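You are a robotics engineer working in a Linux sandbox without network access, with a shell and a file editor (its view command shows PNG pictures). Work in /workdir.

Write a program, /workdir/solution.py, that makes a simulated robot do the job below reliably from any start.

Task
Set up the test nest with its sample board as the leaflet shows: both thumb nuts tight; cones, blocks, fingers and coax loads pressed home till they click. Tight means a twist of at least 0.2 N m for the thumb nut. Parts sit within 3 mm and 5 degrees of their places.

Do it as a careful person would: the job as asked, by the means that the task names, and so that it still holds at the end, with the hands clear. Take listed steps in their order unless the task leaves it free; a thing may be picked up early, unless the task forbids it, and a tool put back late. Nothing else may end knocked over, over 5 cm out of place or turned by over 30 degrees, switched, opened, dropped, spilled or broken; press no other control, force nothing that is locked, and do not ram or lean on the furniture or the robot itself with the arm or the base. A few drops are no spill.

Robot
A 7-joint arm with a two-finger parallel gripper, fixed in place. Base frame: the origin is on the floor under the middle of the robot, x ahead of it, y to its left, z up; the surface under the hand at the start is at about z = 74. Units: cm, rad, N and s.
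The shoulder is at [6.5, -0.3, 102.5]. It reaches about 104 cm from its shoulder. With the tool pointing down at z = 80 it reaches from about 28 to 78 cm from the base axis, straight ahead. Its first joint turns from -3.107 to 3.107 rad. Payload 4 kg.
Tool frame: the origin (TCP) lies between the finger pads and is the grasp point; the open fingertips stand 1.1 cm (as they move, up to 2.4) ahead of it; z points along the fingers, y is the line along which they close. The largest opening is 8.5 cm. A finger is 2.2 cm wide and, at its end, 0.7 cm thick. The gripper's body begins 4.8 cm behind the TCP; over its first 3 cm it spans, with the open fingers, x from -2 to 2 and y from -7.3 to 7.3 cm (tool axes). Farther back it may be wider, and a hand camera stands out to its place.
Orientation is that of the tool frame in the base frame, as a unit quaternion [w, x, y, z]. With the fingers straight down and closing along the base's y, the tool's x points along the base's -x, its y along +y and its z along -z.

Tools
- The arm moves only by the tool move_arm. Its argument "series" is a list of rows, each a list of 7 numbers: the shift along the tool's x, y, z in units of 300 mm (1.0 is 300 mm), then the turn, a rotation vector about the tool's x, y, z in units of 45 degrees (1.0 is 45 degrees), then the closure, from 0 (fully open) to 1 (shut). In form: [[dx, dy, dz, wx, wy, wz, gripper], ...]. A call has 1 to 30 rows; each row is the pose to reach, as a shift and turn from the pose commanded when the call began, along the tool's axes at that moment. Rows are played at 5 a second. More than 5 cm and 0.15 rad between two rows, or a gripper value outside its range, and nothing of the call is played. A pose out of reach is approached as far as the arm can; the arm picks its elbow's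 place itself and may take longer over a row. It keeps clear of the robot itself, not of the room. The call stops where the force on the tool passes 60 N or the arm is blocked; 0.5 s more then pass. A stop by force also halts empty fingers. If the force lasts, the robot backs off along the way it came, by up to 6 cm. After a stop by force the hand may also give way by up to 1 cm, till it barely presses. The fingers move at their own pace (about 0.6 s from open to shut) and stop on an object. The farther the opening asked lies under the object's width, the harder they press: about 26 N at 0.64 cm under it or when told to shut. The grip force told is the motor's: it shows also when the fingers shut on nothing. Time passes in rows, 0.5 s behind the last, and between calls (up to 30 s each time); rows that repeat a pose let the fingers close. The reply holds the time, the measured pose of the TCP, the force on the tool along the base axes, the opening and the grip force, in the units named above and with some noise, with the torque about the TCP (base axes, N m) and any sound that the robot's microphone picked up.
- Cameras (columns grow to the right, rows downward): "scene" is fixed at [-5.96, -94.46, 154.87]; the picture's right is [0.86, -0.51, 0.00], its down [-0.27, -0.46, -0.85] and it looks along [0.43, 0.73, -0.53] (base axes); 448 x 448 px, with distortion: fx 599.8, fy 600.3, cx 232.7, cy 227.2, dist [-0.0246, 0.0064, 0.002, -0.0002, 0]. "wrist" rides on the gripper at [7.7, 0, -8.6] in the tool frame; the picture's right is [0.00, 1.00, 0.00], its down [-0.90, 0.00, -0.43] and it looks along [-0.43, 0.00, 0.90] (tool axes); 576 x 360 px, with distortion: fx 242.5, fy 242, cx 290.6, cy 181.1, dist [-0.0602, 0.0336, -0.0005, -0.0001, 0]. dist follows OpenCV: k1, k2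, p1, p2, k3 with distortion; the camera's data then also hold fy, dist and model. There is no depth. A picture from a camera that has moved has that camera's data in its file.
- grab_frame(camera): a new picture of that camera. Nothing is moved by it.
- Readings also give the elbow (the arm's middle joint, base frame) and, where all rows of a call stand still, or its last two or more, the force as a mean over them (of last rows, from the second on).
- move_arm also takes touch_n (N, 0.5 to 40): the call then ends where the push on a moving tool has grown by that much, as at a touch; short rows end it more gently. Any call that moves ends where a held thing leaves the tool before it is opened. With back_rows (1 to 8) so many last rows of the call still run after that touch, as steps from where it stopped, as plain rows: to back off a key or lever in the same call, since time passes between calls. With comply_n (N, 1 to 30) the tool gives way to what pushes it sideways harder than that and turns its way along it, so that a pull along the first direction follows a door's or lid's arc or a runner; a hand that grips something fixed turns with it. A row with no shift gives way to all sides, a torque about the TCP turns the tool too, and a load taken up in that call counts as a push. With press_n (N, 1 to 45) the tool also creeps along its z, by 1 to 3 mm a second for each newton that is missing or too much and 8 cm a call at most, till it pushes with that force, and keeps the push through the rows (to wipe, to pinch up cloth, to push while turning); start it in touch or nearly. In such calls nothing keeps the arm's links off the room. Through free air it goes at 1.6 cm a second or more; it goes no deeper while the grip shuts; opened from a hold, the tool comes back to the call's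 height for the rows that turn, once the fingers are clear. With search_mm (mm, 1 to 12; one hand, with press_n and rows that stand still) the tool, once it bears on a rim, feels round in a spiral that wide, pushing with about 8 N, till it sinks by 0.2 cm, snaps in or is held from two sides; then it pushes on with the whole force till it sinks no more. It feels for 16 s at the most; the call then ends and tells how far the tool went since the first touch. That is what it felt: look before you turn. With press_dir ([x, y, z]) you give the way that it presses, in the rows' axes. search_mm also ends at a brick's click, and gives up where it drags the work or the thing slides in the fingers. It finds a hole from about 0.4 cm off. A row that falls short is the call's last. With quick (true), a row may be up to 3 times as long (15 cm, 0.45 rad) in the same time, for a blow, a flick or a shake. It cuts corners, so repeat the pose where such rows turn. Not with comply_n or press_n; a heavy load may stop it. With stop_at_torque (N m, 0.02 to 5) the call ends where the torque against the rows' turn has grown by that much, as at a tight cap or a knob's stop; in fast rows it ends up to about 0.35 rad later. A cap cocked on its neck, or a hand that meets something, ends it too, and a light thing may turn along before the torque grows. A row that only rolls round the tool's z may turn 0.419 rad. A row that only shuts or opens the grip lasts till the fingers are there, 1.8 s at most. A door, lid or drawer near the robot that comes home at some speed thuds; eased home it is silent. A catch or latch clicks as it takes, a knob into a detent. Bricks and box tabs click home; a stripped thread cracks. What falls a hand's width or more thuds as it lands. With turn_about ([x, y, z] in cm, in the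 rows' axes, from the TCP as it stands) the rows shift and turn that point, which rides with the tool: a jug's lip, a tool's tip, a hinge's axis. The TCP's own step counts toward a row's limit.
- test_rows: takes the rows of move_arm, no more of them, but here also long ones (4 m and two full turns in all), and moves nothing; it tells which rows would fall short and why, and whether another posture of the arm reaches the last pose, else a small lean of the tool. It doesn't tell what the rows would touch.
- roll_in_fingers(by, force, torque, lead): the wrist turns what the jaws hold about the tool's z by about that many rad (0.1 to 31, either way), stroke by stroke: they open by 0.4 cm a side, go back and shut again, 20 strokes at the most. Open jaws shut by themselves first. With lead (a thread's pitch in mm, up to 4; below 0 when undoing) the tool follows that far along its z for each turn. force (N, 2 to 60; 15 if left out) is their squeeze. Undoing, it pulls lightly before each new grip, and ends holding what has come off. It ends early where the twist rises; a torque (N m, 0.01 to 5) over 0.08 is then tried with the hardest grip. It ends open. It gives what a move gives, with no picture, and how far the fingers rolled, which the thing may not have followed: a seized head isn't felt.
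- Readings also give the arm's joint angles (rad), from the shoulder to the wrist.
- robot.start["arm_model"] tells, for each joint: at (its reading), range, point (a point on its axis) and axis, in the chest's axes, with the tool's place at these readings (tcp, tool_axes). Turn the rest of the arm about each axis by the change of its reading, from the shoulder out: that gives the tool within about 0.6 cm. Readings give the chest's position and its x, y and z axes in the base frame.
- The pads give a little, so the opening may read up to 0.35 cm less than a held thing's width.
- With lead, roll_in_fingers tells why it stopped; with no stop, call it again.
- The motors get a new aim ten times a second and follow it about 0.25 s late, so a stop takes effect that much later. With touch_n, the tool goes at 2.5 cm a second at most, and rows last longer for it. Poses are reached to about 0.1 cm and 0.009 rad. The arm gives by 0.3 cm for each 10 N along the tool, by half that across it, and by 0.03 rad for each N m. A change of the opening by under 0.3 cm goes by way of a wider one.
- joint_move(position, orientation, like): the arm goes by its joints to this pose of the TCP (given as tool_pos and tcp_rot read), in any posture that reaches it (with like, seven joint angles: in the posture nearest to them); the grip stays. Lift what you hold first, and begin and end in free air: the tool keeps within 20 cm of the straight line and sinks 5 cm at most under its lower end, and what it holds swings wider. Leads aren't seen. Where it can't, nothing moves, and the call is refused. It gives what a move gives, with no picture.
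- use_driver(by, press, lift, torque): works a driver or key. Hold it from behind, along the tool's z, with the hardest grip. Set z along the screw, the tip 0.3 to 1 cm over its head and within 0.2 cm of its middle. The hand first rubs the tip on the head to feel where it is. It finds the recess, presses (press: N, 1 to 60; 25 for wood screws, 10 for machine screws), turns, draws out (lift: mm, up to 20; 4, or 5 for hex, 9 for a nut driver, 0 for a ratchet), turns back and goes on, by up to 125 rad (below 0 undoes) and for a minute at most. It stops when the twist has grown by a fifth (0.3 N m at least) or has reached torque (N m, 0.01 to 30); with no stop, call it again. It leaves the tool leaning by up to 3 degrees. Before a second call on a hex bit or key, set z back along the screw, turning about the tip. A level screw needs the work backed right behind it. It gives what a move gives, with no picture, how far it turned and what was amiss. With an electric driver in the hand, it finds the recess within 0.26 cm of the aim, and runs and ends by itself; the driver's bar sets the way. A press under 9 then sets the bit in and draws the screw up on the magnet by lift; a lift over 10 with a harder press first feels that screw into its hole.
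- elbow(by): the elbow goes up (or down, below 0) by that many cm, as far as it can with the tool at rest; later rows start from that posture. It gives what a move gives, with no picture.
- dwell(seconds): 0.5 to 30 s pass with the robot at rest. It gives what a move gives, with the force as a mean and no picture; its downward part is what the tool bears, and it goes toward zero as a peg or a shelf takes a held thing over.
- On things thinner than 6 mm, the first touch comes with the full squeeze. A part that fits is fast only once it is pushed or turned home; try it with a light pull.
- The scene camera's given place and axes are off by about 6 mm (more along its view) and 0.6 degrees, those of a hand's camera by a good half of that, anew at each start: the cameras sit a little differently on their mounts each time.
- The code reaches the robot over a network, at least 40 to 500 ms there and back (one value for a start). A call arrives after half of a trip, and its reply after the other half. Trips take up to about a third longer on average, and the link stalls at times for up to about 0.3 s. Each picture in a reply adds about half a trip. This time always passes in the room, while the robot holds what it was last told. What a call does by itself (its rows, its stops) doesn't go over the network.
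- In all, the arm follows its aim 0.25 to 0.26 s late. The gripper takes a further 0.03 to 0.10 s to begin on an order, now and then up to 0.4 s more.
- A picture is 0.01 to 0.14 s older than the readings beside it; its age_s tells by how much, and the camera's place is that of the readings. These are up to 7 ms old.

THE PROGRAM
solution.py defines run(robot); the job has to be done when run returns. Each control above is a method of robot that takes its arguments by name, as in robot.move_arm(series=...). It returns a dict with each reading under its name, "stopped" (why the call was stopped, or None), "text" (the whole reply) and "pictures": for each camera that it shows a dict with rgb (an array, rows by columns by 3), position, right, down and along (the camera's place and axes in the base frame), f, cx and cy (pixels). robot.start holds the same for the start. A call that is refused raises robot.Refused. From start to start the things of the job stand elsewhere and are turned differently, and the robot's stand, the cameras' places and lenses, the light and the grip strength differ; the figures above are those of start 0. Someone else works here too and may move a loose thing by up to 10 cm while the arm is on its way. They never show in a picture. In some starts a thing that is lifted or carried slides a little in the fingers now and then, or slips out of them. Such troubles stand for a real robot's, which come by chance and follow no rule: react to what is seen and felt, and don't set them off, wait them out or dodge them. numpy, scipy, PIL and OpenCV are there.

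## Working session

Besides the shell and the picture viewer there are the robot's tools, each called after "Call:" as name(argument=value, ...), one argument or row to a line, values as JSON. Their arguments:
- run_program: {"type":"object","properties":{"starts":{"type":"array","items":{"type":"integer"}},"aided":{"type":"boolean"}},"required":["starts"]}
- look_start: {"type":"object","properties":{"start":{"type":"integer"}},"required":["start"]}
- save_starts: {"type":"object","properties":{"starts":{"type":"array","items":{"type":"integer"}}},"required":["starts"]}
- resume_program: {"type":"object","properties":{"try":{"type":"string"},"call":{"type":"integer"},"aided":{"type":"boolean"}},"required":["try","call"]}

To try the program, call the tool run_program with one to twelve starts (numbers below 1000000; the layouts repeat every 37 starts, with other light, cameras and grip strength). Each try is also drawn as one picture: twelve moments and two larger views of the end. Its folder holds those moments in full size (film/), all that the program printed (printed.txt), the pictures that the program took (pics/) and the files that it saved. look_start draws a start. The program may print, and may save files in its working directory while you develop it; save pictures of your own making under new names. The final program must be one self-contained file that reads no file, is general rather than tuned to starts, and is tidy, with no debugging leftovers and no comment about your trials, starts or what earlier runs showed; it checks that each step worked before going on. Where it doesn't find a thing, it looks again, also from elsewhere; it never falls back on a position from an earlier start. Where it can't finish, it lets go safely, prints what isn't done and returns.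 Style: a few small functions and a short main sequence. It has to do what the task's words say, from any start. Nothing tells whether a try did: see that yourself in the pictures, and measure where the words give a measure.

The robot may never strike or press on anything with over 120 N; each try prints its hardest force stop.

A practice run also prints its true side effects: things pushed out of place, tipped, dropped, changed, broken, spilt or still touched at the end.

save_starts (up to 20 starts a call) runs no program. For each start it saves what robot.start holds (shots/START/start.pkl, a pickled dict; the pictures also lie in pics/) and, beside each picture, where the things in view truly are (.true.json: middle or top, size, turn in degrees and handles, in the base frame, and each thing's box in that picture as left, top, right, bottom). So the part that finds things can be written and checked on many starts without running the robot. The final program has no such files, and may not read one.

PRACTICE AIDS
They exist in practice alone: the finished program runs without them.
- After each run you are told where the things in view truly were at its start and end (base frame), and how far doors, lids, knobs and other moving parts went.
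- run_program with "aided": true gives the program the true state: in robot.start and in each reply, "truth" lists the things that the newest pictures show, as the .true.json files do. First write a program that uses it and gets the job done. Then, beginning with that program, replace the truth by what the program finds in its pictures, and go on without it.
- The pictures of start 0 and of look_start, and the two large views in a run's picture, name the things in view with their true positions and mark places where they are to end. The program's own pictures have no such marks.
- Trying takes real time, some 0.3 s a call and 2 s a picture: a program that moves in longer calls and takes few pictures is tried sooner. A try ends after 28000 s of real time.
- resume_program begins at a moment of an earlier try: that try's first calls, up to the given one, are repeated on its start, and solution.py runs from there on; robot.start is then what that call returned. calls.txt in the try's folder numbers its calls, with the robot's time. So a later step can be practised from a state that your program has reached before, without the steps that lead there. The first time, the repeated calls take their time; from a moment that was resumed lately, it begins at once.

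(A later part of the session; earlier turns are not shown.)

```bash
cd /workdir && cat src/30_view.py src/40_kinematics.py
```

```text
# ---------------------------------------------------------------- pictures and edge fitting

# Bounds of log(red / green), log(blue / green) and brightness, with the light set by the bench's green.
PAINTS = {'any': (-9, 9, -9, 9, -1, 999), 'bench': (-0.48, -0.22, -0.25, -0.06, 70, 999),
          'red': (0.45, 9, -0.5, 0.3, 40, 999), 'blue': (-1.5, 0.0, 0.2, 9, 40, 999),
          'green': (-9, -0.56, -1.5, -0.33, 50, 999), 'yellow': (-0.15, 0.35, -9, -0.8, 60, 999),
          'amber': (-0.08, 0.45, -0.85, -0.24, 80, 999), 'brass': (-0.1, 0.4, -1.1, -0.08, 90, 999),
          'black': (-0.5, 0.2, -0.3, 0.2, -1, 75), 'white': (-0.12, 0.12, -0.2, 0.08, 150, 999),
          'olive': (-0.06, 0.16, -0.26, -0.075, 50, 190), 'grey': (-0.12, 0.08, -0.075, 0.1, 35, 175),
          'resist': (-0.9, -0.1, -0.6, -0.2, 45, 190)}


def paint_bits(rgb):
    """One bit for each paint that a pixel may have."""
    rgb = cv2.GaussianBlur(rgb.astype(np.float32), (3, 3), 0.6)
    r, g, b = np.moveaxis(rgb, 2, 0)
    bench = rgb[(r > 0.58 * g) & (r < 0.85 * g) & (b > 0.74 * g) & (b < 0.98 * g) & (g > 60)][::7]
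    rgb *= (126, 180, 153) / np.median(bench, 0) if len(bench) > 300 else 1
    logs = np.log(rgb + 10)
    traits = np.dstack([logs[..., 0] - logs[..., 1], logs[..., 2] - logs[..., 1], rgb.max(2)])
    return sum((cv2.inRange(traits, bounds[::2], bounds[1::2]) > 0).astype(np.uint16) << k
               for k, bounds in enumerate(PAINTS.values()))


def has_paint(bits, paint):
    return bits >> list(PAINTS).index(paint) & 1


def camera_pose(picture):
    T = shift(picture['position'])
    T[:3, :3] = Rotation.from_matrix(np.column_stack([picture[k] for k in ('right', 'down', 'along')])).as_matrix()
    return T


class View:
    """A picture, and the pose of its camera: the tool's pose and the camera's mount on it."""

    def __init__(self, picture, tool, mount=np.eye(4)):
        self.rgb, self.tool, self.pose = picture['rgb'], tool, tool @ mount
        self.lens = np.array([[picture['f'], 0, picture['cx']],
                              [0, picture.get('fy', picture['f']), picture['cy']], [0, 0, 1]])
        self.dist = np.array(picture.get('dist', np.zeros(5)), float)
        self.clear = np.pad(np.ones(np.subtract(self.rgb.shape[:2], 6), np.uint8), 3)
        self.tones = np.sqrt(self.rgb.astype(np.float32) + 10) * 24  # shows steps in the dark as well as in the light
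        self.paints = paint_bits(self.rgb)

    def without(self, bodies, margin=1):
        """The same view with some bodies, each given by its points, blanked out."""
        view = copy.copy(self)
        view.clear = self.clear.copy()
        for points in bodies:
            points = points[(points - self.eye) @ self.pose[:3, 2] > 1]
            if len(points):
                hull = cv2.convexHull(self.project(points).round().astype(np.int32))
                cv2.polylines(cv2.fillConvexPoly(view.clear, hull, 0), [hull], True, 0, margin)
        return view

    @property
    def eye(self):
        return self.pose[:3, 3]

    def project(self, points):
        local = (np.asarray(points) - self.eye) @ self.pose[:3, :3]
        x, y = np.clip(local[..., :2] / np.maximum(local[..., 2:], 1e-3), -3, 3).T
        k1, k2, p1, p2, k3 = self.dist
        r2 = np.minimum(x * x + y * y, 3)
        gain = 1 + r2 * (k1 + r2 * (k2 + r2 * k3))
        bent = np.array([x * gain + 2 * p1 * x * y + p2 * (r2 + 2 * x * x),
                         y * gain + 2 * p2 * x * y + p1 * (r2 + 2 * y * y)]).T
        return bent * self.lens.diagonal()[:2] + self.lens[:2, 2]

    def rays(self, pixels):
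        flat = cv2.undistortPoints(np.asarray(pixels, float).reshape(-1, 1, 2), self.lens, self.dist)[:, 0]
        return unit(np.column_stack([flat, np.ones(len(flat))])) @ self.pose[:3, :3].T

    def on_level(self, pixels, z):
        rays = self.rays(pixels)
        return self.eye + rays * (z - self.eye[2]) / np.minimum(rays[:, 2:], -1e-3)

    def at(self, image, points):
        """An image's values where the points show; 0 beyond its border."""
        u, v = np.clip(self.project(points).round(), 0, np.subtract(image.shape[1::-1], 1)).astype(int).T
        return image[v, u]

    def shows(self, points, screens=()):
        """Which points are in the picture and hidden by none of the screens (shapes with their poses)."""
        seen = self.at(self.clear, points) > 0
        for shape, T in screens:
            rays = unit(points[seen] - self.eye)
            middle = carry(T, shape.middle) - self.eye
            if seen.any() and norm(np.cross(rays, middle)).min() < shape.radius:
                seen[seen] = ~shape.hides(carry(inv(T), points[seen]), carry(inv(T), self.eye))
        return seen

    def sample(self, image, pixels):
        pixels = pixels.astype(np.float32)
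        return cv2.remap(image, pixels[..., 0], pixels[..., 1], cv2.INTER_LINEAR, borderMode=cv2.BORDER_REPLICATE)


def visible_edges(view, shape, T, screens=()):
    points, along = shape.edges(carry(inv(T), view.eye))
    seen = view.shows(carry(T, points), [(shape, T), *screens])
    return points[seen], along[seen]


def edge_offsets(view, points, along, reach):
    """For each edge point: the offset (px) to the picture's nearest edge, its strength, and px per cm."""
    pixels = view.project(points)
    tangent = unit(view.project(points + 0.01 * along) - pixels)
    normal = tangent[:, ::-1] * (1, -1)
    steps = np.arange(-reach - 1.5, reach + 1.6, 0.5)
    line = pixels[:, None] + steps[:, None] * normal[:, None]
    profile = sum(view.sample(view.tones, line + k * tangent[:, None]) for k in (-0.8, 0, 0.8)) / 3
    slope, steps = norm(profile[:, 4:] - profile[:, :-4]), steps[3:-3]
    before, here, after = slope[:, :-2], slope[:, 1:-1], slope[:, 2:]
    merit = np.where((here >= before) & (here > after), np.sqrt(here) * np.exp(-0.7 * (steps / reach) ** 2), 0)
    best = np.arange(len(points)), merit.argmax(1)
    bend = np.minimum(before[best] - 2 * here[best] + after[best], -1e-6)
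    offset = steps[best[1]] + 0.5 * np.clip((before[best] - after[best]) / (2 * bend), -0.5, 0.5)
    strength = np.where(merit[best] > 0, np.clip((here[best] - 5) / 20, 0, 1), 0)
    gain = np.column_stack([((view.project(points + 0.01 * axis) - pixels) * normal).sum(1) for axis in np.eye(3)])
    return offset, strength, gain / 0.01


def edge_rows(view, edges, T, reach, centre):
    """Offsets, weights and their derivatives for a shift and a turn about a centre, in the base frame."""
    points = carry(T, edges[0])
    offset, strength, gain = edge_offsets(view, points, edges[1] @ T[:3, :3].T, reach)
    return offset, strength, np.hstack([gain, np.cross(points - centre, gain)])


def robust_step(offset, strength, rows, reach, stiffness, drift):
    """The least-squares step that meets most edges, held back by a prior."""
    step = np.zeros(rows.shape[1])
    for scale in (0.6 * reach, 0.35 * reach, 0.25 * reach, 0.2 * reach):
        weight = strength / (1 + ((offset - rows @ step) / max(scale, 0.35)) ** 2) ** 2
        step = np.linalg.solve((rows.T * weight) @ rows + np.diag(stiffness),
                               rows.T @ (weight * offset) - stiffness * drift)
    return step


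def fit(shape, T, views, slack, screens=(), reaches=(6, 4, 2.5, 1.5), axes=np.eye(3)):
    """Lays a shape's edges on those in the pictures; returns its pose and the share of edges that were met.

    slack tells how far the pose may be off: shifts and turns along the given axes.
    """
    stiffness, drift = 1 / np.maximum(slack, 1e-5) ** 2, np.zeros(6)
    basis = np.kron(np.eye(2), axes)
    for reach in (*reaches, None):
        centre = carry(T, shape.middle)
        seen = [(view, visible_edges(view, shape, T, screens)) for view in views]
        rows = [edge_rows(view, edges, T, reach or 1.5, centre) for view, edges in seen if len(edges[0]) > 5]
        if not rows:
            return T, 0.0
        offset, strength, rows = (np.concatenate(column) for column in zip(*rows))
        if reach is None:
            return T, float(np.mean(strength * np.exp(-(offset / 0.8) ** 2)))
        step = robust_step(offset, strength, rows @ basis, reach, stiffness, drift)
        drift += step
        step = basis @ step
        T = shift(step[:3]) @ turn(step[3:], centre) @ T


def calibrate(things, views, mount, reaches=(6, 4, 2.5, 1.5, 1.5)):
    """Finds how the hand camera sits on its mount, from level things seen in many views."""
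    level = [0, 1, 5]
    stiffness = np.r_[1 / np.repeat([0.5, 0.02], 3) ** 2, np.ones(3 * len(things))]
    for reach in reaches:
        stack = []
        for view, (k, thing) in itertools.product(views, enumerate(things)):
            edges = visible_edges(view, thing.shape, thing.pose, [(o.shape, o.pose) for o in things if o is not thing])
            if len(edges[0]) > 30:
                offset, strength, own = edge_rows(view, edges, thing.pose, reach, thing.at)
                about_eye = own[:, 3:] + np.cross(thing.at - view.eye, own[:, :3])
                rows = np.zeros((len(offset), len(stiffness)))
                rows[:, :6] = -np.hstack([own[:, :3] @ view.pose[:3, :3], about_eye @ view.pose[:3, :3]])
                rows[:, 6 + 3 * k:9 + 3 * k] = own[:, level]
                stack.append((offset, strength, rows))
        offset, strength, rows = (np.concatenate(column) for column in zip(*stack))
        step = robust_step(offset, strength, rows, reach, stiffness, 0 * stiffness)
        mount = mount @ shift(step[:3]) @ turn(step[3:6])
        for view in views:
            view.pose = view.tool @ mount
        for thing, (x, y, yaw) in zip(things, step[6:].reshape(-1, 3)):
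            thing.pose = shift(x, y, 0) @ turn(yaw * Z, thing.at) @ thing.pose
    return mount


# ---------------------------------------------------------------- the arm's reach and the hand's shape

SHOULDER = np.array([6.0, 0.0, 102.5])
UPPER_ARM, FOREARM, HAND_LENGTH = 42.1, 31.45, 30.95
JOINT_ROOM = np.array([[-2.6, 2.6], [-0.6, 1.9], [-1, 1], [0.22, 2.47], [-1.9, 1.9], [0.13, 1.92], [-2.75, 2.75]])
DOWN = turn(np.pi * X)
FULL_OPENING = 8.54


def joints_for(T, spare=0.0):
    """The joint angles that reach a pose with the elbow up, or None; spare is how far they may leave their room."""
    wrist = T[:3, 3] - HAND_LENGTH * T[:3, 2] - SHOULDER
    span = norm(wrist)
    cosine = (span ** 2 - UPPER_ARM ** 2 - FOREARM ** 2) / (2 * UPPER_ARM * FOREARM)
    if abs(cosine) > 1:
        return None
    swing, bend = heading(wrist), np.arccos(cosine)
    lean = np.arccos(wrist[2] / span) - np.arctan2(FOREARM * np.sin(bend), UPPER_ARM + FOREARM * cosine)
    M = (turn(swing * Z) @ turn((lean + bend) * Y)).T[:3, :3] @ T[:3, :3]
    twist, flex, roll = heading(M[:, 2]), np.arccos(np.clip(M[2, 2], -1, 1)), np.arctan2(-M[2, 1], M[2, 0])
    q = np.array([swing, lean, 0, bend, -twist, flex, -roll])
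    return q if ((q > JOINT_ROOM[:, 0] - spare) & (q < JOINT_ROOM[:, 1] + spare)).all() else None


def pose_for(q):
    return (shift(SHOULDER) @ turn(q[0] * Z) @ turn(q[1] * Y) @ shift(UPPER_ARM * Z) @ turn(q[3] * Y)
            @ shift(FOREARM * Z) @ turn(-q[4] * Z) @ turn(q[5] * Y) @ turn((np.pi - q[6]) * Z) @ shift(HAND_LENGTH * Z))


def fingertip(opening):
    """How far the fingertips stand ahead of the TCP."""
    return np.interp(opening, (0, 1.3, 2.1, 3.4, 4.5, 5.55, 6.8, 7.7, 8.54),
                     (2.39, 2.45, 2.43, 2.33, 2.18, 1.99, 1.68, 1.41, 1.1))


def hand_boxes(opening, margin=0.0):
    """The hand as boxes in the tool frame; the margin is added to all but the fingers."""
    half, tip = opening / 2, fingertip(opening)
    finger = np.array([(-1.1, 1.1, half, half + 0.75, tip - 3.8, tip),
                       (-0.8, 0.8, half + 0.7, half + 1.35, tip - 4.2, tip - 0.6),
                       (-1.45, 1.45, half - 0.1, half + 1.7, tip - 5.3, tip - 3.7),
                       (-1.45, 1.45, half, half + 3.3, tip - 6.5, tip - 4.4)])
    body = np.array([(-2, 2, -max(half + 4, 5.5), max(half + 4, 5.5), -7.0, tip - 5.8),
                     (-2, 2, -7.4, 7.4, -10, -6.5), (-3.9, 3.9, -3.9, 3.9, -21, -10.2),
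                     (-5.5, -3, -2.5, 2.5, -12.4, -8.6), (3, 7.9, -4.7, 4.7, -17.2, -14.1),
                     (6.4, 9.9, -1.4, 1.4, -12, -8.6), (3, 7, -1, 1, -13.3, -10.6), (-5, 5, -5, 5, -36, -21)])
    body += margin * np.tile([-1, 1], 3)
    return np.vstack([finger, finger[:, [0, 1, 3, 2, 4, 5]] * (1, 1, -1, -1, 1, 1), body]).reshape(-1, 3, 2)
```

```bash
cd /workdir && cat src/50_finding.py src/60_arm.py
```

```text
# ---------------------------------------------------------------- finding things

@dataclass(eq=False)
class Kind:
    """A sort of thing. It looks the same after a turn by its period about its z (0: after any turn).

    A patch is a paint, its weight, the weight against it on the rim round the patch, and the patch's shape.
    A rest is a pose in which the thing is laid out, and the level over the bench that bears it.
    """
    name: str
    count: int
    shape: Shape
    patches: list
    rests: list
    period: float = 0.0

    @property
    def small(self):
        return self.shape.radius < 3


@dataclass(eq=False)
class Thing:
    kind: Kind
    pose: np.ndarray
    score: float = 0.0
    askew: bool = False
    done: bool = False

    @property
    def shape(self):
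        return self.kind.shape

    @property
    def at(self):
        return carry(self.pose, self.shape.middle)

    @property
    def skin(self):
        return carry(self.pose, self.shape.skin)

    def distance(self, points):
        return self.shape.distance(carry(inv(self.pose), points))


def slab(*boxes):
    return Shape(boxes)


def resting(shape, attitude):
    return lifted(attitude, -carry(attitude, shape.skin)[:, 2].min())


UPRIGHT, SIDEWAYS, ON_SIDE, UPSIDE_DOWN = np.eye(4), turn(HALF / 2 * Z), turn(HALF / 2 * Y), turn(HALF * X)
ON_END = ON_SIDE @ SIDEWAYS
ON_BENCH, ON_RAILS, IN_HOLDER = (UPRIGHT, 0), (UPRIGHT, 1.6), (UPRIGHT, 3.4)
KINDS = {kind.name: kind for kind in [
    Kind('leaflet', 1, LEAFLET, [('white', 1, 0, slab(box(21, 0, 0.3, 0.9))),
                                 ('bench', 1, 0, slab(box(21, 0.7, -0.5, -0.5, y=-1.3))),
                                 ('bench', 1, 0, slab(*[box(0.6, 0, 0, 1.5, x) for x in (-23, 23)]))],
         [(LEAFLET_LEAN, 0)], FULL),
    Kind('base', 1, BASE, [('olive', 1, 0.8, slab(box(13, 6.5, DECK, DECK)))], [ON_BENCH], FULL),
    Kind('plate', 1, PLATE, [('amber', 1, 0.8, PLATE)], [ON_RAILS, ON_BENCH], HALF),
    Kind('holder', 1, HOLDER, [('grey', 1, 0.8, slab(box(10.8, 4.5, 2, 2)))], [ON_BENCH], HALF),
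    Kind('board', 1, BOARD, [('resist', 1, 0.8, slab(BOARD.boxes[0])), ('white', 0.6, 0.8, slab(*BOARD.boxes[1:3]))],
         [ON_BENCH, ON_RAILS], FULL),
    Kind('tray', 1, TRAY, [('grey', 1, 0.8, slab(box(7.5, 9.5, 0.3, 0.3)))], [ON_BENCH], HALF),
    *[Kind(paint + ' block', 1, BLOCK, [(paint, 1, 0.8, BLOCK)], [ON_BENCH], HALF) for paint in POCKETS],
    Kind('cone', 4, CONE, [('white', 1, 0.8, CONE)], [IN_HOLDER]),
    Kind('sleeve', 2, SLEEVE, [('black', 1, 0.8, SLEEVE)], [ON_BENCH]),
    Kind('nut', 2, NUT, [('brass', 1, 0.8, NUT)], [ON_BENCH]),
    Kind('finger', 4, FINGER, [('amber', 1, 0.8, FINGER)], [(resting(FINGER, ON_SIDE), 0), IN_HOLDER]),
    Kind('load', 2, LOAD, [('blue', 1, 0.8, Shape(rods=[rod(0.25, 2.05, 2.33), rod(0.55, 2.05, 2.33)]))], [ON_BENCH])]}
RESTING, ASKEW = np.array([1, 1, 0, 0, 0, 0.2]), np.array([1, 1, 1, 0.2, 0.2, 0.2])
IN_FINGERS = np.array([0.3, 0.05, 0.3, 0.01, 0.1, 0.01])
SEEN, SEEN_WELL, SEEN_CLEARLY = 0.4, 0.55, 0.65
WIDE_REACHES = (12, 9, 6, 4, 2.5, 1.5)
LOOK_ALIKES = {'yellow': [PLATE], 'amber': [PLATE], 'brass': [PLATE], 'black': [TRAY]}


class Chart:
    """A top view of the bench within an outline, put together from several pictures."""

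    def __init__(self, views, outline, cell):
        self.views, self.outline, self.cell, self.levels, self.shares = views, outline, cell, {}, {}
        lo, hi = outline.min(0) - 4, outline.max(0) + 4
        self.cells = np.stack(np.meshgrid(*map(np.arange, lo, hi, (cell, cell)), BENCH), -1)[:, :, 0]
        corners = ((outline - lo) / cell).round().astype(np.int32)
        inside = cv2.fillConvexPoly(np.zeros(self.cells.shape[:2], np.uint8), corners, 1)
        self.inside = cv2.dilate(inside, np.ones((7, 7)))

    def share(self, paint, height):
        """The share of the pictures that show a paint at a height over the bench."""
        height = round(height * 1.5) / 1.5
        if height not in self.levels:
            self.levels[height] = [self._read(view, height) for view in self.views]
        if (paint, height) not in self.shares:
            painted, seen = np.zeros((2, *self.inside.shape), np.float32)
            for window, bits, weight in self.levels[height]:
                painted[window] += weight * has_paint(bits, paint)
                seen[window] += weight * has_paint(bits, 'any')
            self.shares[paint, height] = painted / np.maximum(seen, 0.02)
        return self.shares[paint, height]

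    def _read(self, view, height):
        away = (self.cells[..., :2] - view.eye[:2]) / (view.eye[2] - BENCH)
        window = np.ix_(np.abs(away[:, 0, 1]) < 1.5, np.abs(away[0, :, 0]) < 1.5)
        weight = (1 + (away[window] ** 2).sum(2)) ** -2
        bits = view.at(view.paints * view.clear, self.cells[window].reshape(-1, 3) + height * Z)
        return window, bits.reshape(weight.shape), weight.astype(np.float32)

    def response(self, kind, rest):
        """How well the paints at each cell suit a thing that rests there in a given way."""
        total = 0
        for paint, weight, against, shape in kind.patches:
            points = carry(rest, shape.skin)
            half = int(np.abs(points[:, :2]).max() / self.cell) + 5
            patch = np.zeros((2 * half + 1,) * 2, np.float32)
            patch[tuple((points[:, 1::-1] / self.cell).round().astype(int).T + half)] = 1
            patch = cv2.morphologyEx(patch, cv2.MORPH_CLOSE, np.ones((3, 3)))
            rim = cv2.dilate(patch, np.ones((5, 5))) - patch
            kernel = patch / patch.sum() - against * rim / rim.sum()
            total = total + weight * cv2.filter2D(self.share(paint, points[:, 2].mean()), -1, kernel)
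        return self.inside * total / sum(patch[1] for patch in kind.patches)

    def guesses(self, kind, rest):
        """Poses that a thing resting in a given way may have, each with its merit."""
        span = kind.period if abs(rest[2, 2]) > 0.5 else FULL
        rest = shift(*-carry(rest, kind.patches[0][3].middle)[:2], 0) @ rest
        best, best_yaw = np.zeros((2, *self.inside.shape), np.float32)
        for yaw in np.linspace(0, span, max(1, int(span * (3 + 0.5 * kind.shape.radius))), endpoint=False):
            response = self.response(kind, turn(yaw * Z) @ rest)
            best_yaw[response > best] = yaw
            best = np.maximum(best, response)
        peaks = (best == cv2.dilate(best, np.ones((7, 7)))) & (best > 0.15)
        return [(best[cell], shift(self.cells[cell]) @ turn(best_yaw[cell] * Z) @ rest)
                for cell in zip(*np.nonzero(peaks))]


def bench_outline(views):
    """The four corners of the bench."""
    chart = Chart(views, SHOULDER[:2] + 100 * np.array([[-1, -1], [1, -1], [1, 1], [-1, 1]]), 1.0)
    green = cv2.morphologyEx((chart.share('bench', 0) > 0.6).astype(np.uint8), cv2.MORPH_OPEN, np.ones((4, 4)))
    return cv2.boxPoints(cv2.minAreaRect(chart.cells[green > 0][:, :2].astype(np.float32)))


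def within(outline, point):
    """How far a point lies within an outline; below 0 outside it."""
    return cv2.pointPolygonTest(outline, tuple(map(float, point[:2])), True)


def screens_near(point, things, reach=12):
    return [(thing.shape, thing.pose) for thing in things if norm(thing.at - point) < thing.shape.radius + reach]


def tilted_poses(shape, T):
    """The pose, and the pose with each side in turn propped up."""
    points = carry(T, shape.skin)
    long = np.linalg.svd(points[:, :2] - points[:, :2].mean(0), full_matrices=False)[2][0]
    yield T
    for angle, rise in itertools.product(heading(long) + np.arange(4) * HALF / 2, (1.9, 3.8)):
        way = np.array([np.cos(angle), np.sin(angle), 0])
        tilt = turn(np.arcsin(min(rise / max(np.ptp(points @ way), 4), 0.85)) * np.cross(way, Z), points.mean(0))
        yield lifted(tilt @ T, max(0, BENCH - carry(tilt, points)[:, 2].min()))


def refit(kind, starts, views, slack, screens):
    """The best fit from some poses; where that is poor, edges are sought farther off."""
    best = max((Thing(kind, *fit(kind.shape, start, views, slack, screens)) for start in starts), key=merit)
    if best.score < SEEN_WELL:
        best = max(best, Thing(kind, *fit(kind.shape, best.pose, views, slack, screens, WIDE_REACHES)), key=merit)
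    return best


def painted(thing, views, screens):
    """The share of a thing that shows with its paint, in the two pictures that show most of that."""
    paint, _, _, patch = thing.kind.patches[0]
    points = carry(thing.pose, core(patch))
    shares = [np.mean(has_paint(view.at(view.paints, points), paint) & view.shows(points, screens)) for view in views]
    return np.mean(sorted(shares)[-2:])


def pins_showing(T, views):
    """Above 0 where the pictures show a block's pins as its pose has them, below 0 where they show a bare face."""
    total = 0
    for view in views:
        pins = BLOCK_PINS[view.shows(carry(T, BLOCK_PINS), [(BLOCK, T)])]
        if len(pins) > 3:
            left, pin, right = view.sample(view.tones, np.array([view.project(carry(T, pins + y * Y)) for y in (-0.3, 0, 0.3)]))
            total += min(np.median(norm(pin - (left + right) / 2)) - 7.5, 20)
    return total


def settle(kind, T, views, others, askew=False):
    """Fits a thing near a guessed pose, level or askew; its score counts its edges and its paint."""
    at = carry(T, kind.patches[0][3].middle)
    screens = screens_near(at, others)
    views = sorted(views, key=lambda view: norm(view.eye - at) + 99 * (not view.shows(at[None])[0]))[:5]
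    turns = 1 if not kind.period and abs(T[2, 2]) > 0.5 else 8 if kind.shape.radius < 2.1 else 2
    thing = refit(kind, [turn(FULL * k / turns * Z, at) @ T for k in range(turns)], views, RESTING, screens)
    if askew:
        thing = replace(refit(kind, tilted_poses(kind.shape, thing.pose), views, ASKEW, screens), askew=True)
        gaps = [thing.skin[:, 2].min() - BENCH] + [other.distance(thing.skin).min() for other in others]
        thing.score *= gaps[0] > -0.3 and -0.45 < min(gaps) < 0.6
    if kind.shape is BLOCK:
        thing.pose = max(thing.pose, thing.pose @ turn(HALF * Y, BLOCK.middle), key=lambda T: pins_showing(T, views))
    thing.score *= min(1, painted(thing, views, screens) / (0.5 if kind.small else 0.3))
    return thing


def merit(thing):
    return thing.score - 0.06 * thing.askew + 0.015 * thing.pose[2, 2]


def core(shape):
    return 0.75 * shape.skin[::2] + 0.25 * shape.middle


def taken(kind, T, others):
    """Whether a pose lies within a thing that is known already."""
    points = carry(T, core(kind.shape))
    return any(np.mean(other.distance(points) < 0.1) > 0.45 for other in others
               if norm(other.at - points[0]) < other.shape.radius + 2 * kind.shape.radius)


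def floors(things):
    """The things whose level top could bear a part, each with the height of that top over the bench."""
    return [(thing, round(thing.pose[2, 3] + thing.shape.boxes[0, 2, 1] - BENCH, 1)) for thing in things
            if thing.shape in (BASE, HOLDER, TRAY, BOARD, PLATE) and not thing.askew]


def borne(point, level, things):
    """Whether there is a floor at a level under a point, or close beside it."""
    return level == 0 or any((np.abs(carry(inv(thing.pose), point)[:2]) < thing.shape.boxes[0, :2, 1] + 1).all()
                             for thing, height in floors(things) if height == level)


def attitudes(kind):
    """The ways in which a thing that has fallen may lie."""
    ways = {BLOCK: [ON_SIDE, ON_END, UPSIDE_DOWN], SLEEVE: [ON_SIDE]}.get(kind.shape, [ON_SIDE, UPSIDE_DOWN] if kind.small else [])
    return [resting(kind.shape, way) for way in (UPRIGHT, *ways)]


def guesses_for(kind, chart, others, fallen=False, askew=False):
    """Poses that a thing may have, the likeliest first: as laid out, fallen on a floor, or askew at any height."""
    levels = np.arange(0.3, 11, 4 / 3) if askew else {0, *(height for _, height in floors(others))}
    rests = [(rest, level, level < 2) for rest, level in kind.rests]
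    rests += [(rest, level, askew) for rest in attitudes(kind) for level in levels if fallen]
    guesses = [(worth, T) for rest, level, anywhere in rests for worth, T in chart.guesses(kind, lifted(rest, level))
               if within(chart.outline, at := carry(T, kind.shape.middle)) > -3 and (anywhere or borne(at, level, others))]
    return [T for _, T in sorted(guesses, key=lambda guess: -guess[0])[:300] if not taken(kind, T, others)]


def fits_for(kind, count, guesses, views, others, askew, spare):
    """Fits a thing at the likeliest places among some guesses, till so many are plain to see."""
    fits = []
    for _ in range(count + spare):
        sure = [thing for thing in fits if thing.score > SEEN_CLEARLY]
        guesses = [T for T in guesses if not taken(kind, T, sure)]
        if len(sure) == count or not guesses:
            break
        places = np.array([carry(T, kind.shape.middle)[:2] for T in guesses])
        near = norm(places - places[0]) < 1.5
        rivals, guesses = (list(itertools.compress(guesses, which)) for which in (near, ~near))
        fits.append(max((settle(kind, T, views, others + sure, askew) for T in rivals[:6]), key=merit))
    return fits


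def unexplained(view, kind, others):
    """A view without the known things that could be taken for a kind; what lies on the plate still shows."""
    view = view.without([other.skin for other in others if other.kind.small or other.shape is LEAFLET], 3)
    for other in others:
        if other.shape in LOOK_ALIKES.get(kind.patches[0][0], ()):
            if other.shape is PLATE:
                face = view.clear > view.without([other.skin]).clear
                plain = cv2.morphologyEx(view.tones, cv2.MORPH_GRADIENT, np.ones((5, 5))).max(2) < 22
                view.paints = np.where(face & plain, 1, view.paints)
            edges = carry(other.pose, visible_edges(view, other.shape, other.pose)[0])
            view = view.without(edges[:, None] + [-0.05 * Z, 0.05 * Z], 4)
    return view


def likeliest(kind, count, views, outline):
    """The best fit, if any, from the first few guesses for a large thing that stands on the bench."""
    guesses = guesses_for(kind, Chart(views, outline, 0.6), [])[:count]
    return sorted((settle(kind, T, views, []) for T in guesses), key=merit)[-1:]


def search(kind, count, views, outline, others, fallen=False):
    """Looks within an outline for so many more things of a kind."""
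    views = [unexplained(view, kind, others) for view in views]
    chart = Chart(views, outline, 0.4 if kind.shape.radius < 9 else 0.6)
    fits, found = [], []
    for askew in (False, True) if fallen or kind.shape in (BOARD, FINGER) else (False,):
        if sum(thing.score > SEEN_CLEARLY for thing in fits) < count:
            guesses, spare = guesses_for(kind, chart, others, fallen, askew), 3 if askew else 6 + 8 * fallen * kind.small
            fits += fits_for(kind, count, guesses, views, others, askew, spare)
    for thing in sorted(fits, key=merit, reverse=True):
        if len(found) < count and thing.score > SEEN and not taken(kind, thing.pose, others + found):
            found.append(thing)
    return found


# ---------------------------------------------------------------- the arm

GIVE = 0.03  # cm for each N along the tool


class Mishap(Exception):
    """A step did not go as planned."""


class Hopeless(Exception):
    """A step cannot be done."""


def steps_between(A, B, step=4.5):
    distance, angle = apart(A, B)
    count = int(max(1, np.ceil(distance / step), np.ceil(angle / 0.14)))
    return [between(A, B, k / count) for k in range(1, count + 1)]


class Arm:
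    """Moves the tool by poses in the base frame, and keeps the latest readings."""

    def __init__(self, robot):
        self.robot, self.closure, self.clicks = robot, 0.0, 0
        self.note(robot.start)
        self.aim = self.pose
        self.mount = self.told_mount = inv(self.pose) @ camera_pose(robot.start['pictures']['wrist'])

    def note(self, reply):
        w, *xyz = reply['tcp_rot']
        self.pose = shift(reply['tool_pos'])
        self.pose[:3, :3] = Rotation.from_quat([*xyz, w]).as_matrix()
        self.opening, self.force = reply['grip_width'], np.array(reply['wrist_force'])
        self.joints, self.text = np.array(reply['joint angles']), reply['text']
        self.stopped = reply['stopped'] or ('out of reach' if 'out of reach' in self.text else None)
        self.clicks += 'snap' in self.text
        trace(self)

    def play(self, poses, **options):
        """Runs through the poses; tells whether it got to the last."""
        for first in range(0, len(poses), 30):
            part = poses[first:first + 30]
            moves = [inv(self.aim) @ T for T in part]
            rows = [[*map(float, np.r_[D[:3, 3] / 30, rotvec(D) / (np.pi / 4)]), self.closure] for D in moves]
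            self.note(self.robot.move_arm(series=rows, **options))
            self.aim = self.pose if self.stopped else part[-1]
            if self.stopped:
                return False
        return True

    def line(self, T, step=4.5, **options):
        return self.play(steps_between(self.aim, T, step), **options)

    def swing(self, T, like):
        """Goes to a pose by the joints, in the posture nearest to the given one, or else straight."""
        x, y, z, w = Rotation.from_matrix(T[:3, :3]).as_quat()
        try:
            self.note(self.robot.joint_move(position=T[:3, 3].tolist(), orientation=[w, x, y, z], like=like.tolist()))
        except self.robot.Refused:
            log('  note refused', self.joints, like)
            return self.line(T)
        self.aim = self.pose if self.stopped else T
        return not self.stopped

    def home_in(self, T):
        """Goes to a nearby pose in free air, free of the drift that relative moves leave."""
        return self.swing(T, self.joints)

    def press(self, force, seconds, slide=(0, 0, 0), **options):
        """Creeps straight down, or up, till the tool pushes with a force; it may slide sideways meanwhile."""
        poses = [shift(share * np.array(slide)) @ self.aim for share in np.linspace(0, 1, round(5 * seconds))]
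        if self.play(poses, press_n=force, press_dir=(-self.aim[2, :3]).tolist(), **options):
            self.aim = lifted(self.aim, self.pose[2, 3] - self.aim[2, 3] - GIVE * max(self.force[2], 0))

    def bear(self, force, way):
        """Creeps down, by about a given way at the most, till the tool meets something."""
        lowest = self.pose[2, 3] - way
        while True:
            before = self.pose[2, 3]
            self.press(force, np.clip(0.6 + before - lowest, 1.2, 4))
            if self.stopped or self.force[2] > 0.6 * force or not lowest < self.pose[2, 3] < before - 0.1:
                return

    def lift(self, by):
        """Raises the tool unless something holds it down; tells whether it rose."""
        return self.line(lifted(self.aim, by), 0.5, touch_n=12)

    def retreat(self, by):
        """Draws the tool back along itself, as far as it can go."""
        self.line(backed(self.aim, by), 1.0)
        self.aim = self.pose

    def grip(self, opening):
        self.closure = float(np.clip(1 - opening / FULL_OPENING, 0, 1))
        self.play([self.aim] * 2)

    def look(self):
        """A picture from the hand camera, whose axes are told more finely than the tool's."""
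        picture = self.robot.grab_frame(camera='wrist')['pictures']['wrist']
        tool = camera_pose(picture) @ inv(self.told_mount)
        tool[:3, 3] = self.pose[:3, 3]
        fingers = [carry(tool, box_corners(part[None] + (-0.12, 0.12))) for part in hand_boxes(self.opening)[:8]]
        return View(picture, tool, self.mount).without(fingers)
```

```bash
cd /workdir && cat src/70_planning.py
```

```text
# ---------------------------------------------------------------- room for the hand

COLUMN = Thing(Kind('robot', 0, Shape(rods=[rod(7, -5, 36)], step=1), [], []), shift(*SHOULDER[:2], BENCH))


class Room:
    """The things that the hand has to keep clear of, and the tool poses in which a grasp has come to nothing.

    Walls stand just beyond the bench's far side and its left end.
    """

    def __init__(self, things, outline, tried=()):
        self.things, self.outline, self.tried = [*things, COLUMN], outline, tried
        self.points = np.vstack([thing.skin for thing in self.things])
        middles = (outline + np.roll(outline, 1, 0)) / 2
        outward = unit(middles - outline.mean(0))
        far = outward[np.argmin(((middles - SHOULDER[:2]) * outward).sum(1))] * -1
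        self.walls = np.array([far, (-far[1], far[0])]).T
        self.wall_places = (outline @ self.walls).max(0) + 1.5

    def clearance(self, T, opening, far=1.5):
        """The gap between the hand and the nearest thing, up to far."""
        boxes = hand_boxes(opening)
        local = carry(inv(T), self.points[norm(self.points - carry(T, (0, 0, -14))) < 24 + far])
        gap = far
        for part in boxes[:8], boxes[8:]:
            near = local[((local > part[:, :, 0].min(0) - far) & (local < part[:, :, 1].max(0) + far)).all(1)]
            over = np.abs(near[:, None] - part.mean(2)) - (part[:, :, 1] - part[:, :, 0]) / 2
            gap = min(gap, (norm(np.maximum(over, 0)) + np.minimum(over.max(2), 0)).min(initial=far))
        tips, body = carry(T, box_corners(boxes[[0, 1, 4, 5]])), carry(T, box_corners(boxes[8:]))
        return min(gap, self.gap(tips, far), body[:, 2].min() - BENCH, (self.wall_places - body[:, :2] @ self.walls).min())

    def gap(self, points, far=1.5):
        """The gap between some points and the nearest thing, up to far."""
        middle = points.mean(0)
        reach = norm(points - middle).max() + far
        return min([far] + [thing.distance(points).min() for thing in self.things
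                            if norm(thing.at - middle) < thing.shape.radius + reach])


def box_corners(boxes):
    return np.vstack([boxes[:, range(3), sides] for sides in itertools.product((0, 1), repeat=3)])


def lowest_fingertip(T, opening):
    return carry(T, box_corners(hand_boxes(opening)[:8]))[:, 2].min()


def raised(T, z):
    """The joint angles for a pose lifted to a height, and drawn in or out as far as the arm needs; or None."""
    outward = unit((T[:3, 3] - SHOULDER) * (1, 1, 0))
    for radial in 0, -1, -2, 2, -4, 4, -7, 7, -11, -16, -22:
        q = joints_for(shift(radial * outward + (z - T[2, 3]) * Z) @ T, [0.05 * (radial == 0)] * 6 + [1])
        if q is not None:
            return q
    return None


def route(start, goal, room, opening, load=()):
    """Rows that lead up, across and down clear of all things; load holds the points of a held thing."""
    def gap(T, headroom=0.0, far=2.5):
        points = carry(T, load) if len(load) else np.zeros((0, 3))
        below = min(points[:, 2].min(initial=np.inf), lowest_fingertip(T, opening)) - BENCH
        return min(room.clearance(T, opening, far), room.gap(points, far) if len(load) else far, below - headroom)

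    ends = min(gap(start), gap(goal)) - 0.1
    for lift in 0, 3, 6, 9, 13, 18, 24, 31:
        height = max(start[2, 3], goal[2, 3]) + lift
        q0, q1 = raised(start, height), raised(goal, height)
        if q0 is None or q1 is None:
            continue
        A, B = pose_for(q0), pose_for(q1)
        count = int(max(np.abs(q1 - q0).max() / 0.13, apart(A, B)[0] / 4)) + 2
        while True:
            across = [pose_for(q) for q in np.linspace(q0, q1, count)]
            if all(len(steps_between(*pair)) == 1 for pair in itertools.pairwise(across)):
                break
            count += 1
        up, down = (steps_between(*leg) if apart(*leg)[0] > 0.01 else [] for leg in ((start, A), (B, goal)))
        needed = min(2.4, 0.4 * apart(start, goal)[0] + 8 * apart(start, goal)[1])
        headroom = 3.5 * (apart(start, goal)[0] > 12)
        if all(gap(T, headroom) > needed for T in across) and all(gap(T) > min(ends, 1) for T in up + down):
            return up, across[1:], down
    return None


# ---------------------------------------------------------------- ways to take a thing and to leave it

@dataclass(eq=False)
class Grip:
    """Two opposite faces or lines of a thing: the frame's y crosses them, half gives their extent in x and z.

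    The fingertips stay above floor; fits tells whether the thing can be put into its seat like that.
    """
    frame: np.ndarray
    width: float
    half: tuple
    floor: float = -9.0
    fits: bool = True


@dataclass(eq=False)
class Plan:
    """A grasp (the tool's pose in the thing's frame), and the thing's poses where it is taken and left."""
    grasp: np.ndarray
    width: float
    opening: float
    source: np.ndarray
    cost: float
    target: np.ndarray = None
    short: float = 0.0
    staging: bool = False
    failures: int = 0


def across(z0, z1, width, floor=-9.0):
    return Grip(shift(0, 0, (z0 + z1) / 2), width, (0, (z1 - z0) / 2), floor)


def endwise(z0, z1):
    return Grip(shift(0, 0, (z0 + z1) / 2) @ turn(HALF / 2 * X), z1 - z0, (0.05, 0.05), fits=False)


GRIPS = {CONE: [across(0.4, 2.7, 1.4, 0.35), across(1.3, 2.5, 1.4, 0.35), endwise(-1, 3.8)],
         BLOCK: [Grip(shift(0, 0, 1.5), 2.8, (0.9, 0.6), 0.85),
                 Grip(shift(0, 0, 1.06), 2.8, (0.7, 0.8), fits=False),
                 Grip(shift(0, 0, 1.06) @ SIDEWAYS, 1.8, (0.8, 0.8), fits=False),
                 replace(endwise(0, 2.6), half=(0.5, 0.9))],
         BOARD: [Grip(shift(-1.4, 0, 0.5) @ spin, 3.2, (0.8, 0.2), 0.24) for spin in (UPRIGHT, SIDEWAYS)],
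         SLEEVE: [across(2.5, 5, 2.18, 2.2), endwise(0, 5)],
         PLATE: [Grip(shift(x, 0, 0.4), 5.02, (0.8, 0.4), -0.5, x == 0) for x in (0, 3, 6)],
         NUT: [across(0.55, 1.5, 2.76, 0.3)],
         FINGER: [across(0, 1.37, 1.38, -1.2), endwise(-2.9, 1.37)],
         LOAD: [across(0.2, 1.05, 1.44, 0.15), replace(across(1.2, 2.33, 1.23), fits=False), endwise(0, 2.33)]}
OFFSETS = np.array(list(itertools.product(np.arange(-1.2, 1.21, 0.1), [0], np.arange(-0.3, 2.01, 0.05))))
CONTACT = np.array(list(itertools.product(np.linspace(-1, 1, 5), [0], np.linspace(-1, 1, 9))))
ANY_PITCH = range(-165, 181, 15)
FINGERTIP_GAP, RELEASE_GAP = 0.1, 0.35
# Tweaks of a grasp for tight places: a shift along the pads, a rise over the bench, a skew about the upright.
PLAIN = [(0, 0, 0)]
SHIFTED = [(-0.5, 0, 0), (0.5, 0, 0), (-0.8, 0, 0), (0.8, 0, 0), (0, 0.3, 0)]
SKEWED = [(side, rise, skew) for skew in (-0.25, 0.25, -0.5, 0.5) for side, rise, _ in PLAIN + SHIFTED[2:]]


def spins(kind):
    return [turn(angle * Z) for angle in np.arange(0, FULL - 1e-6, kind.period or FULL / 24)]


def is_upright(T):
    return T[2, 2] > 0.85


def is_steep(tool):
    return tool[2, 2] < -0.45 and abs(tool[2, 1]) < 0.45


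def levelled(thing):
    """A thing's pose; a round one that does not stand is turned about its axis till its y is level."""
    T = thing.pose
    return T if thing.kind.period or abs(T[2, 2]) > 0.97 else T @ turn(heading(T[2]) * Z)


def reachable(*poses):
    return all(joints_for(T) is not None for T in poses)


def seat_in_pads(grip, attitude, side, floors):
    """Shifts the tool till its pads cover a grip best; gives the grasp and the share that is covered.

    The fingertips stay above the floors, each an upward direction in the thing's frame and a height along it.
    """
    offsets = OFFSETS[np.abs(OFFSETS[:, 0] - side) < 0.05] if side else OFFSETS
    frame = grip.frame @ attitude
    tips = carry(frame, offsets[:, None] + [(a, b * (grip.width / 2 + 1.2), 0) for a, b in corners(1.1, 1)])
    offsets = offsets[np.all([(tips @ up).min(1) > height - 1e-6 for up, height in floors], 0)]
    if not len(offsets):
        return frame, 0.0
    x, _, z = np.moveaxis(CONTACT * (grip.half[0], 0, grip.half[1]) @ attitude[:3, :3] - offsets[:, None], 2, 0)
    cover = (np.clip((1.05 - np.abs(x)) / 0.25, 0, 1) * np.clip((-z - 0.05) / 0.25, 0, 1)).mean(1)
    best = np.argmax(cover - 0.08 * np.abs(offsets[:, 0]) - 0.03 * np.abs(offsets[:, 2] - 0.9))
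    return frame @ shift(offsets[best] - fingertip(grip.width) * Z), cover[best]


def floor_ahead(shape, grip, pointing, rest):
    """The floor that the fingertips will meet in the nest, or where the thing is put down in a given rest."""
    if rest is None or shape is BOARD:
        return Z, grip.floor
    up = rest[2, :3]
    if abs(up[2]) < 0.5:
        up = -unit(pointing * (np.abs(up) if shape is BLOCK else (1, 1, 0)))
    return up, (shape.skin @ up).min() + FINGERTIP_GAP


def ways_to_take(thing, room, pitches, rest=None, tweaks=PLAIN):
    """Yields plans for taking a thing to its seat or to a rest, with the tool at one of these angles to its grip."""
    grips = [grip for grip in GRIPS[thing.shape] if grip.fits or rest is not None]
    pitches = [pitch for pitch in pitches if pitch >= 0 or thing.kind.period]
    for grip, spin, pitch, roll, (side, rise, skew) in itertools.product(
            grips, spins(thing.kind), np.radians(pitches), (0, HALF), tweaks):
        source = turn(skew * Z, carry(thing.pose, grip.frame[:3, 3])) @ levelled(thing) @ spin
        attitude = turn(pitch * Y) @ DOWN @ turn(roll * Z)
        tool, pointing = source @ grip.frame @ attitude, (grip.frame @ attitude)[:3, 2]
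        if not is_steep(tool) or tool[2, 0] < -0.45:
            continue
        ahead = floor_ahead(thing.shape, grip, pointing, rest)
        if pointing @ ahead[0] > -0.45 or joints_for(backed(tool, 1.5), 0.1) is None:
            continue
        bench = source[2, :3], BENCH + FINGERTIP_GAP + rise - source[2, 3]
        grasp, cover = seat_in_pads(grip, attitude, side, [bench, ahead])
        tool = source @ grasp
        if cover < (0.4 if rest is None else 0.25) or not reachable(tool, backed(tool, 6), lifted(tool, 2)):
            continue
        skin = carry(inv(tool), thing.skin)
        span = 2 * np.abs(skin[np.abs(skin[:, 0]) < 1.2, 1]).max() if skew else grip.width
        awkward = 2 * abs(skew) + 3 * abs(tool[2, 1]) * (abs(source[2, 2]) < 0.5) + 1.5 * (1 + tool[2, 2])
        awkward += 0.5 * (not thing.kind.period and not grip.fits) + 0.1 * abs(grip.frame[0, 3])
        awkward += sum(np.less(apart(tool, T), (0.6, 0.5)).all() for T in room.tried)
        for gap in 0.55, 0.3:
            free = min(room.clearance(backed(tool, by), span + 2 * gap) for by in (0, 2, 6))
            if free > 0.12:
                cost = 1 - cover + 0.25 / free + 2 * (0.55 - gap) + awkward
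                yield Plan(grasp, grip.width, span + 2 * gap, source, cost)
                break


def ways_to_leave(plan, kind, goal, floor, stroke, room):
    """Yields (cost, target, short) for each way of bringing a held thing down to a goal over a given stroke."""
    opening = plan.width + 2 * RELEASE_GAP
    for spin in spins(kind):
        tool = goal @ spin @ plan.grasp
        if not is_steep(tool):
            continue
        short = max(0.0, floor + FINGERTIP_GAP - lowest_fingertip(tool, opening))
        tool = lifted(tool, short)
        if short < 1.4 and reachable(tool, lifted(tool, stroke + 2), backed(tool, 3)):
            free = min(room.clearance(lifted(tool, 0.15), plan.width),
                       *(room.clearance(T, opening) for T in (lifted(tool, 0.15), lifted(tool, 2), backed(tool, 2))))
            if free > 0.12:
                strain = np.abs(joints_for(tool)[[4, 6]]) @ (0.1, 0.05)
                yield 0.25 / free + 1.5 * (1 + tool[2, 2]) + short + strain, goal @ spin, short


def best_plan(takes, kind, goal, floor, stroke, room):
    """The cheapest of the plans that can also leave the thing at a goal, or None."""
    leaves, best = {}, None
    for plan in sorted(takes, key=lambda plan: plan.cost):
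        key = plan.grasp.round(2).tobytes()
        if key not in leaves and len(leaves) < 12:
            leaves[key] = list(ways_to_leave(plan, kind, goal, floor, stroke, room))
        first = joints_for(plan.source @ plan.grasp)
        for cost, target, short in leaves.get(key, ()):
            cost += plan.cost + 0.04 * abs(joints_for(lifted(target @ plan.grasp, short))[6] - first[6])
            if best is None or cost < best.cost:
                best = replace(plan, cost=cost, target=target, short=short)
    return best


@dataclass(eq=False)
class Seat:
    """Where a part belongs on its host, how far above that it first meets the nest, and whether it clicks home."""
    kind: Kind
    host: str
    pose: np.ndarray
    stroke: float
    clicks: bool = False


def plan_fitting(thing, seat, goal, room):
    """A plan that takes a thing straight to its seat, or None."""
    pitches = [0] if is_upright(thing.pose) else [] if thing.shape is NUT else [-45, -30, 30, 45]
    floor = goal[2, 3] if thing.shape is FINGER else BENCH
    for tweaks in [PLAIN] if thing.shape is NUT else [PLAIN, SHIFTED[:2]]:
        plan = best_plan(ways_to_take(thing, room, pitches, None, tweaks), thing.kind, goal, floor, seat.stroke, room)
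        if plan and plan.cost < 5:
            return plan
    return None


def free_spots(kind, room, near):
    """Places on the bench within easy reach that have room all round, the best first."""
    cells = np.array(list(itertools.product(*[np.arange(-70, 70, 3.0)] * 2, [0]))) + (*SHOULDER[:2], BENCH)
    reach = norm((cells - SHOULDER)[:, :2])
    cells = cells[(reach > 34) & (reach < 66)]
    edge = [within(room.outline, cell) for cell in cells]
    free = np.minimum(cKDTree(room.points[:, :2]).query(cells[:, :2])[0], edge) - kind.shape.radius
    worth = np.minimum(free, 8) - 0.04 * norm(cells - near) - 0.1 * np.abs(norm((cells - SHOULDER)[:, :2]) - 54)
    spots = []
    for k in np.argsort(-worth):
        if free[k] > 1.5 and len(spots) < 4 and all(norm(cells[k] - spot) > 10 for spot in spots):
            spots.append(cells[k])
    return spots


def stagings(thing, room, rest, spots, tweaks=PLAIN):
    """Yields plans that put a thing down in a given rest; one that lies is left pointing across the arm."""
    takes = list(ways_to_take(thing, room, ANY_PITCH, rest, tweaks))
    yaws = np.radians([100, -100, 125, -125, 75, -75] if thing.kind.period or abs(rest[2, 2]) < 0.5 else [0])
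    for spot, yaw in itertools.product(spots if takes else (), yaws):
        stage = shift(spot) @ turn((heading(spot - SHOULDER) + yaw) * Z) @ rest
        plan = best_plan(takes, thing.kind, stage, BENCH, 1, room)
        if plan and plan.short < 0.3:
            yield replace(plan, staging=True)


def plan_staging(thing, seat, goal, room):
    """A plan that puts a thing down where the next grasp can fit it, or at least turn it further upright; or None."""
    rests = [rest for rest in attitudes(thing.kind) if thing.shape not in (CONE, FINGER) or abs(rest[2, 2]) < 0.5]
    rests = rests[:1] + [rest for rest in rests[1:] if rest[2, 2] > thing.pose[2, 2] - 0.5]
    spots = free_spots(thing.kind, room, goal[:3, 3])
    for tweaks, rest in itertools.product((PLAIN, SHIFTED, SKEWED), rests):
        for plan in stagings(thing, room, rest, spots, tweaks):
            staged = Thing(thing.kind, plan.target)
            onward = (stagings(staged, room, other, spots) for other in rests if other[2, 2] > rest[2, 2] + 0.5)
            if plan_fitting(staged, seat, goal, room) or any(itertools.chain(*onward)):
                return plan
    return None


def plan_dragging(thing, room):
    """Where to lay the shut fingertips on a thing, and the slide that draws it out of a tight place; or None."""
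    skin = thing.skin
    top = np.r_[thing.at[:2], skin[norm((skin - thing.at)[:, :2]) < 1.5, 2].max()]
    higher = cKDTree(room.points[room.points[:, 2] > skin[:, 2].min() + 0.4])
    tight, slides = min(room.gap(skin + 0.3 * Z), 0) - 0.15, []
    for way in circle(0, 0, 0, 1, 0.26)[1]:
        for slide in np.arange(0.5, 6.1, 0.5)[:, None] * way:
            if room.gap(skin + slide + 0.3 * Z) < tight or within(room.outline, top + slide) < 3:
                break
            slides.append((min(higher.query(skin + slide)[0].min(), 3) + 0.1 * norm(slide), slide))
    slides = [slide for _, slide in sorted(slides, key=lambda pair: -pair[0])[:30] if norm(slide) > 0.9]
    for slide, tilt, yaw in itertools.product(slides, (0, 0.3, 0.6), np.arange(0, FULL, FULL / 12)):
        T = shift(top) @ turn(yaw * Z) @ turn(-tilt * Y) @ DOWN @ shift(0.9 * (tilt > 0), 0, -fingertip(0))
        poses = [T, shift(slide / 2) @ T, shift(slide) @ T, lifted(T, 1.5), backed(lifted(T, 1.5), 3)]
        if reachable(*poses) and all(room.clearance(pose, 0) > 0.1 for pose in poses):
            return T, slide
    return None
```

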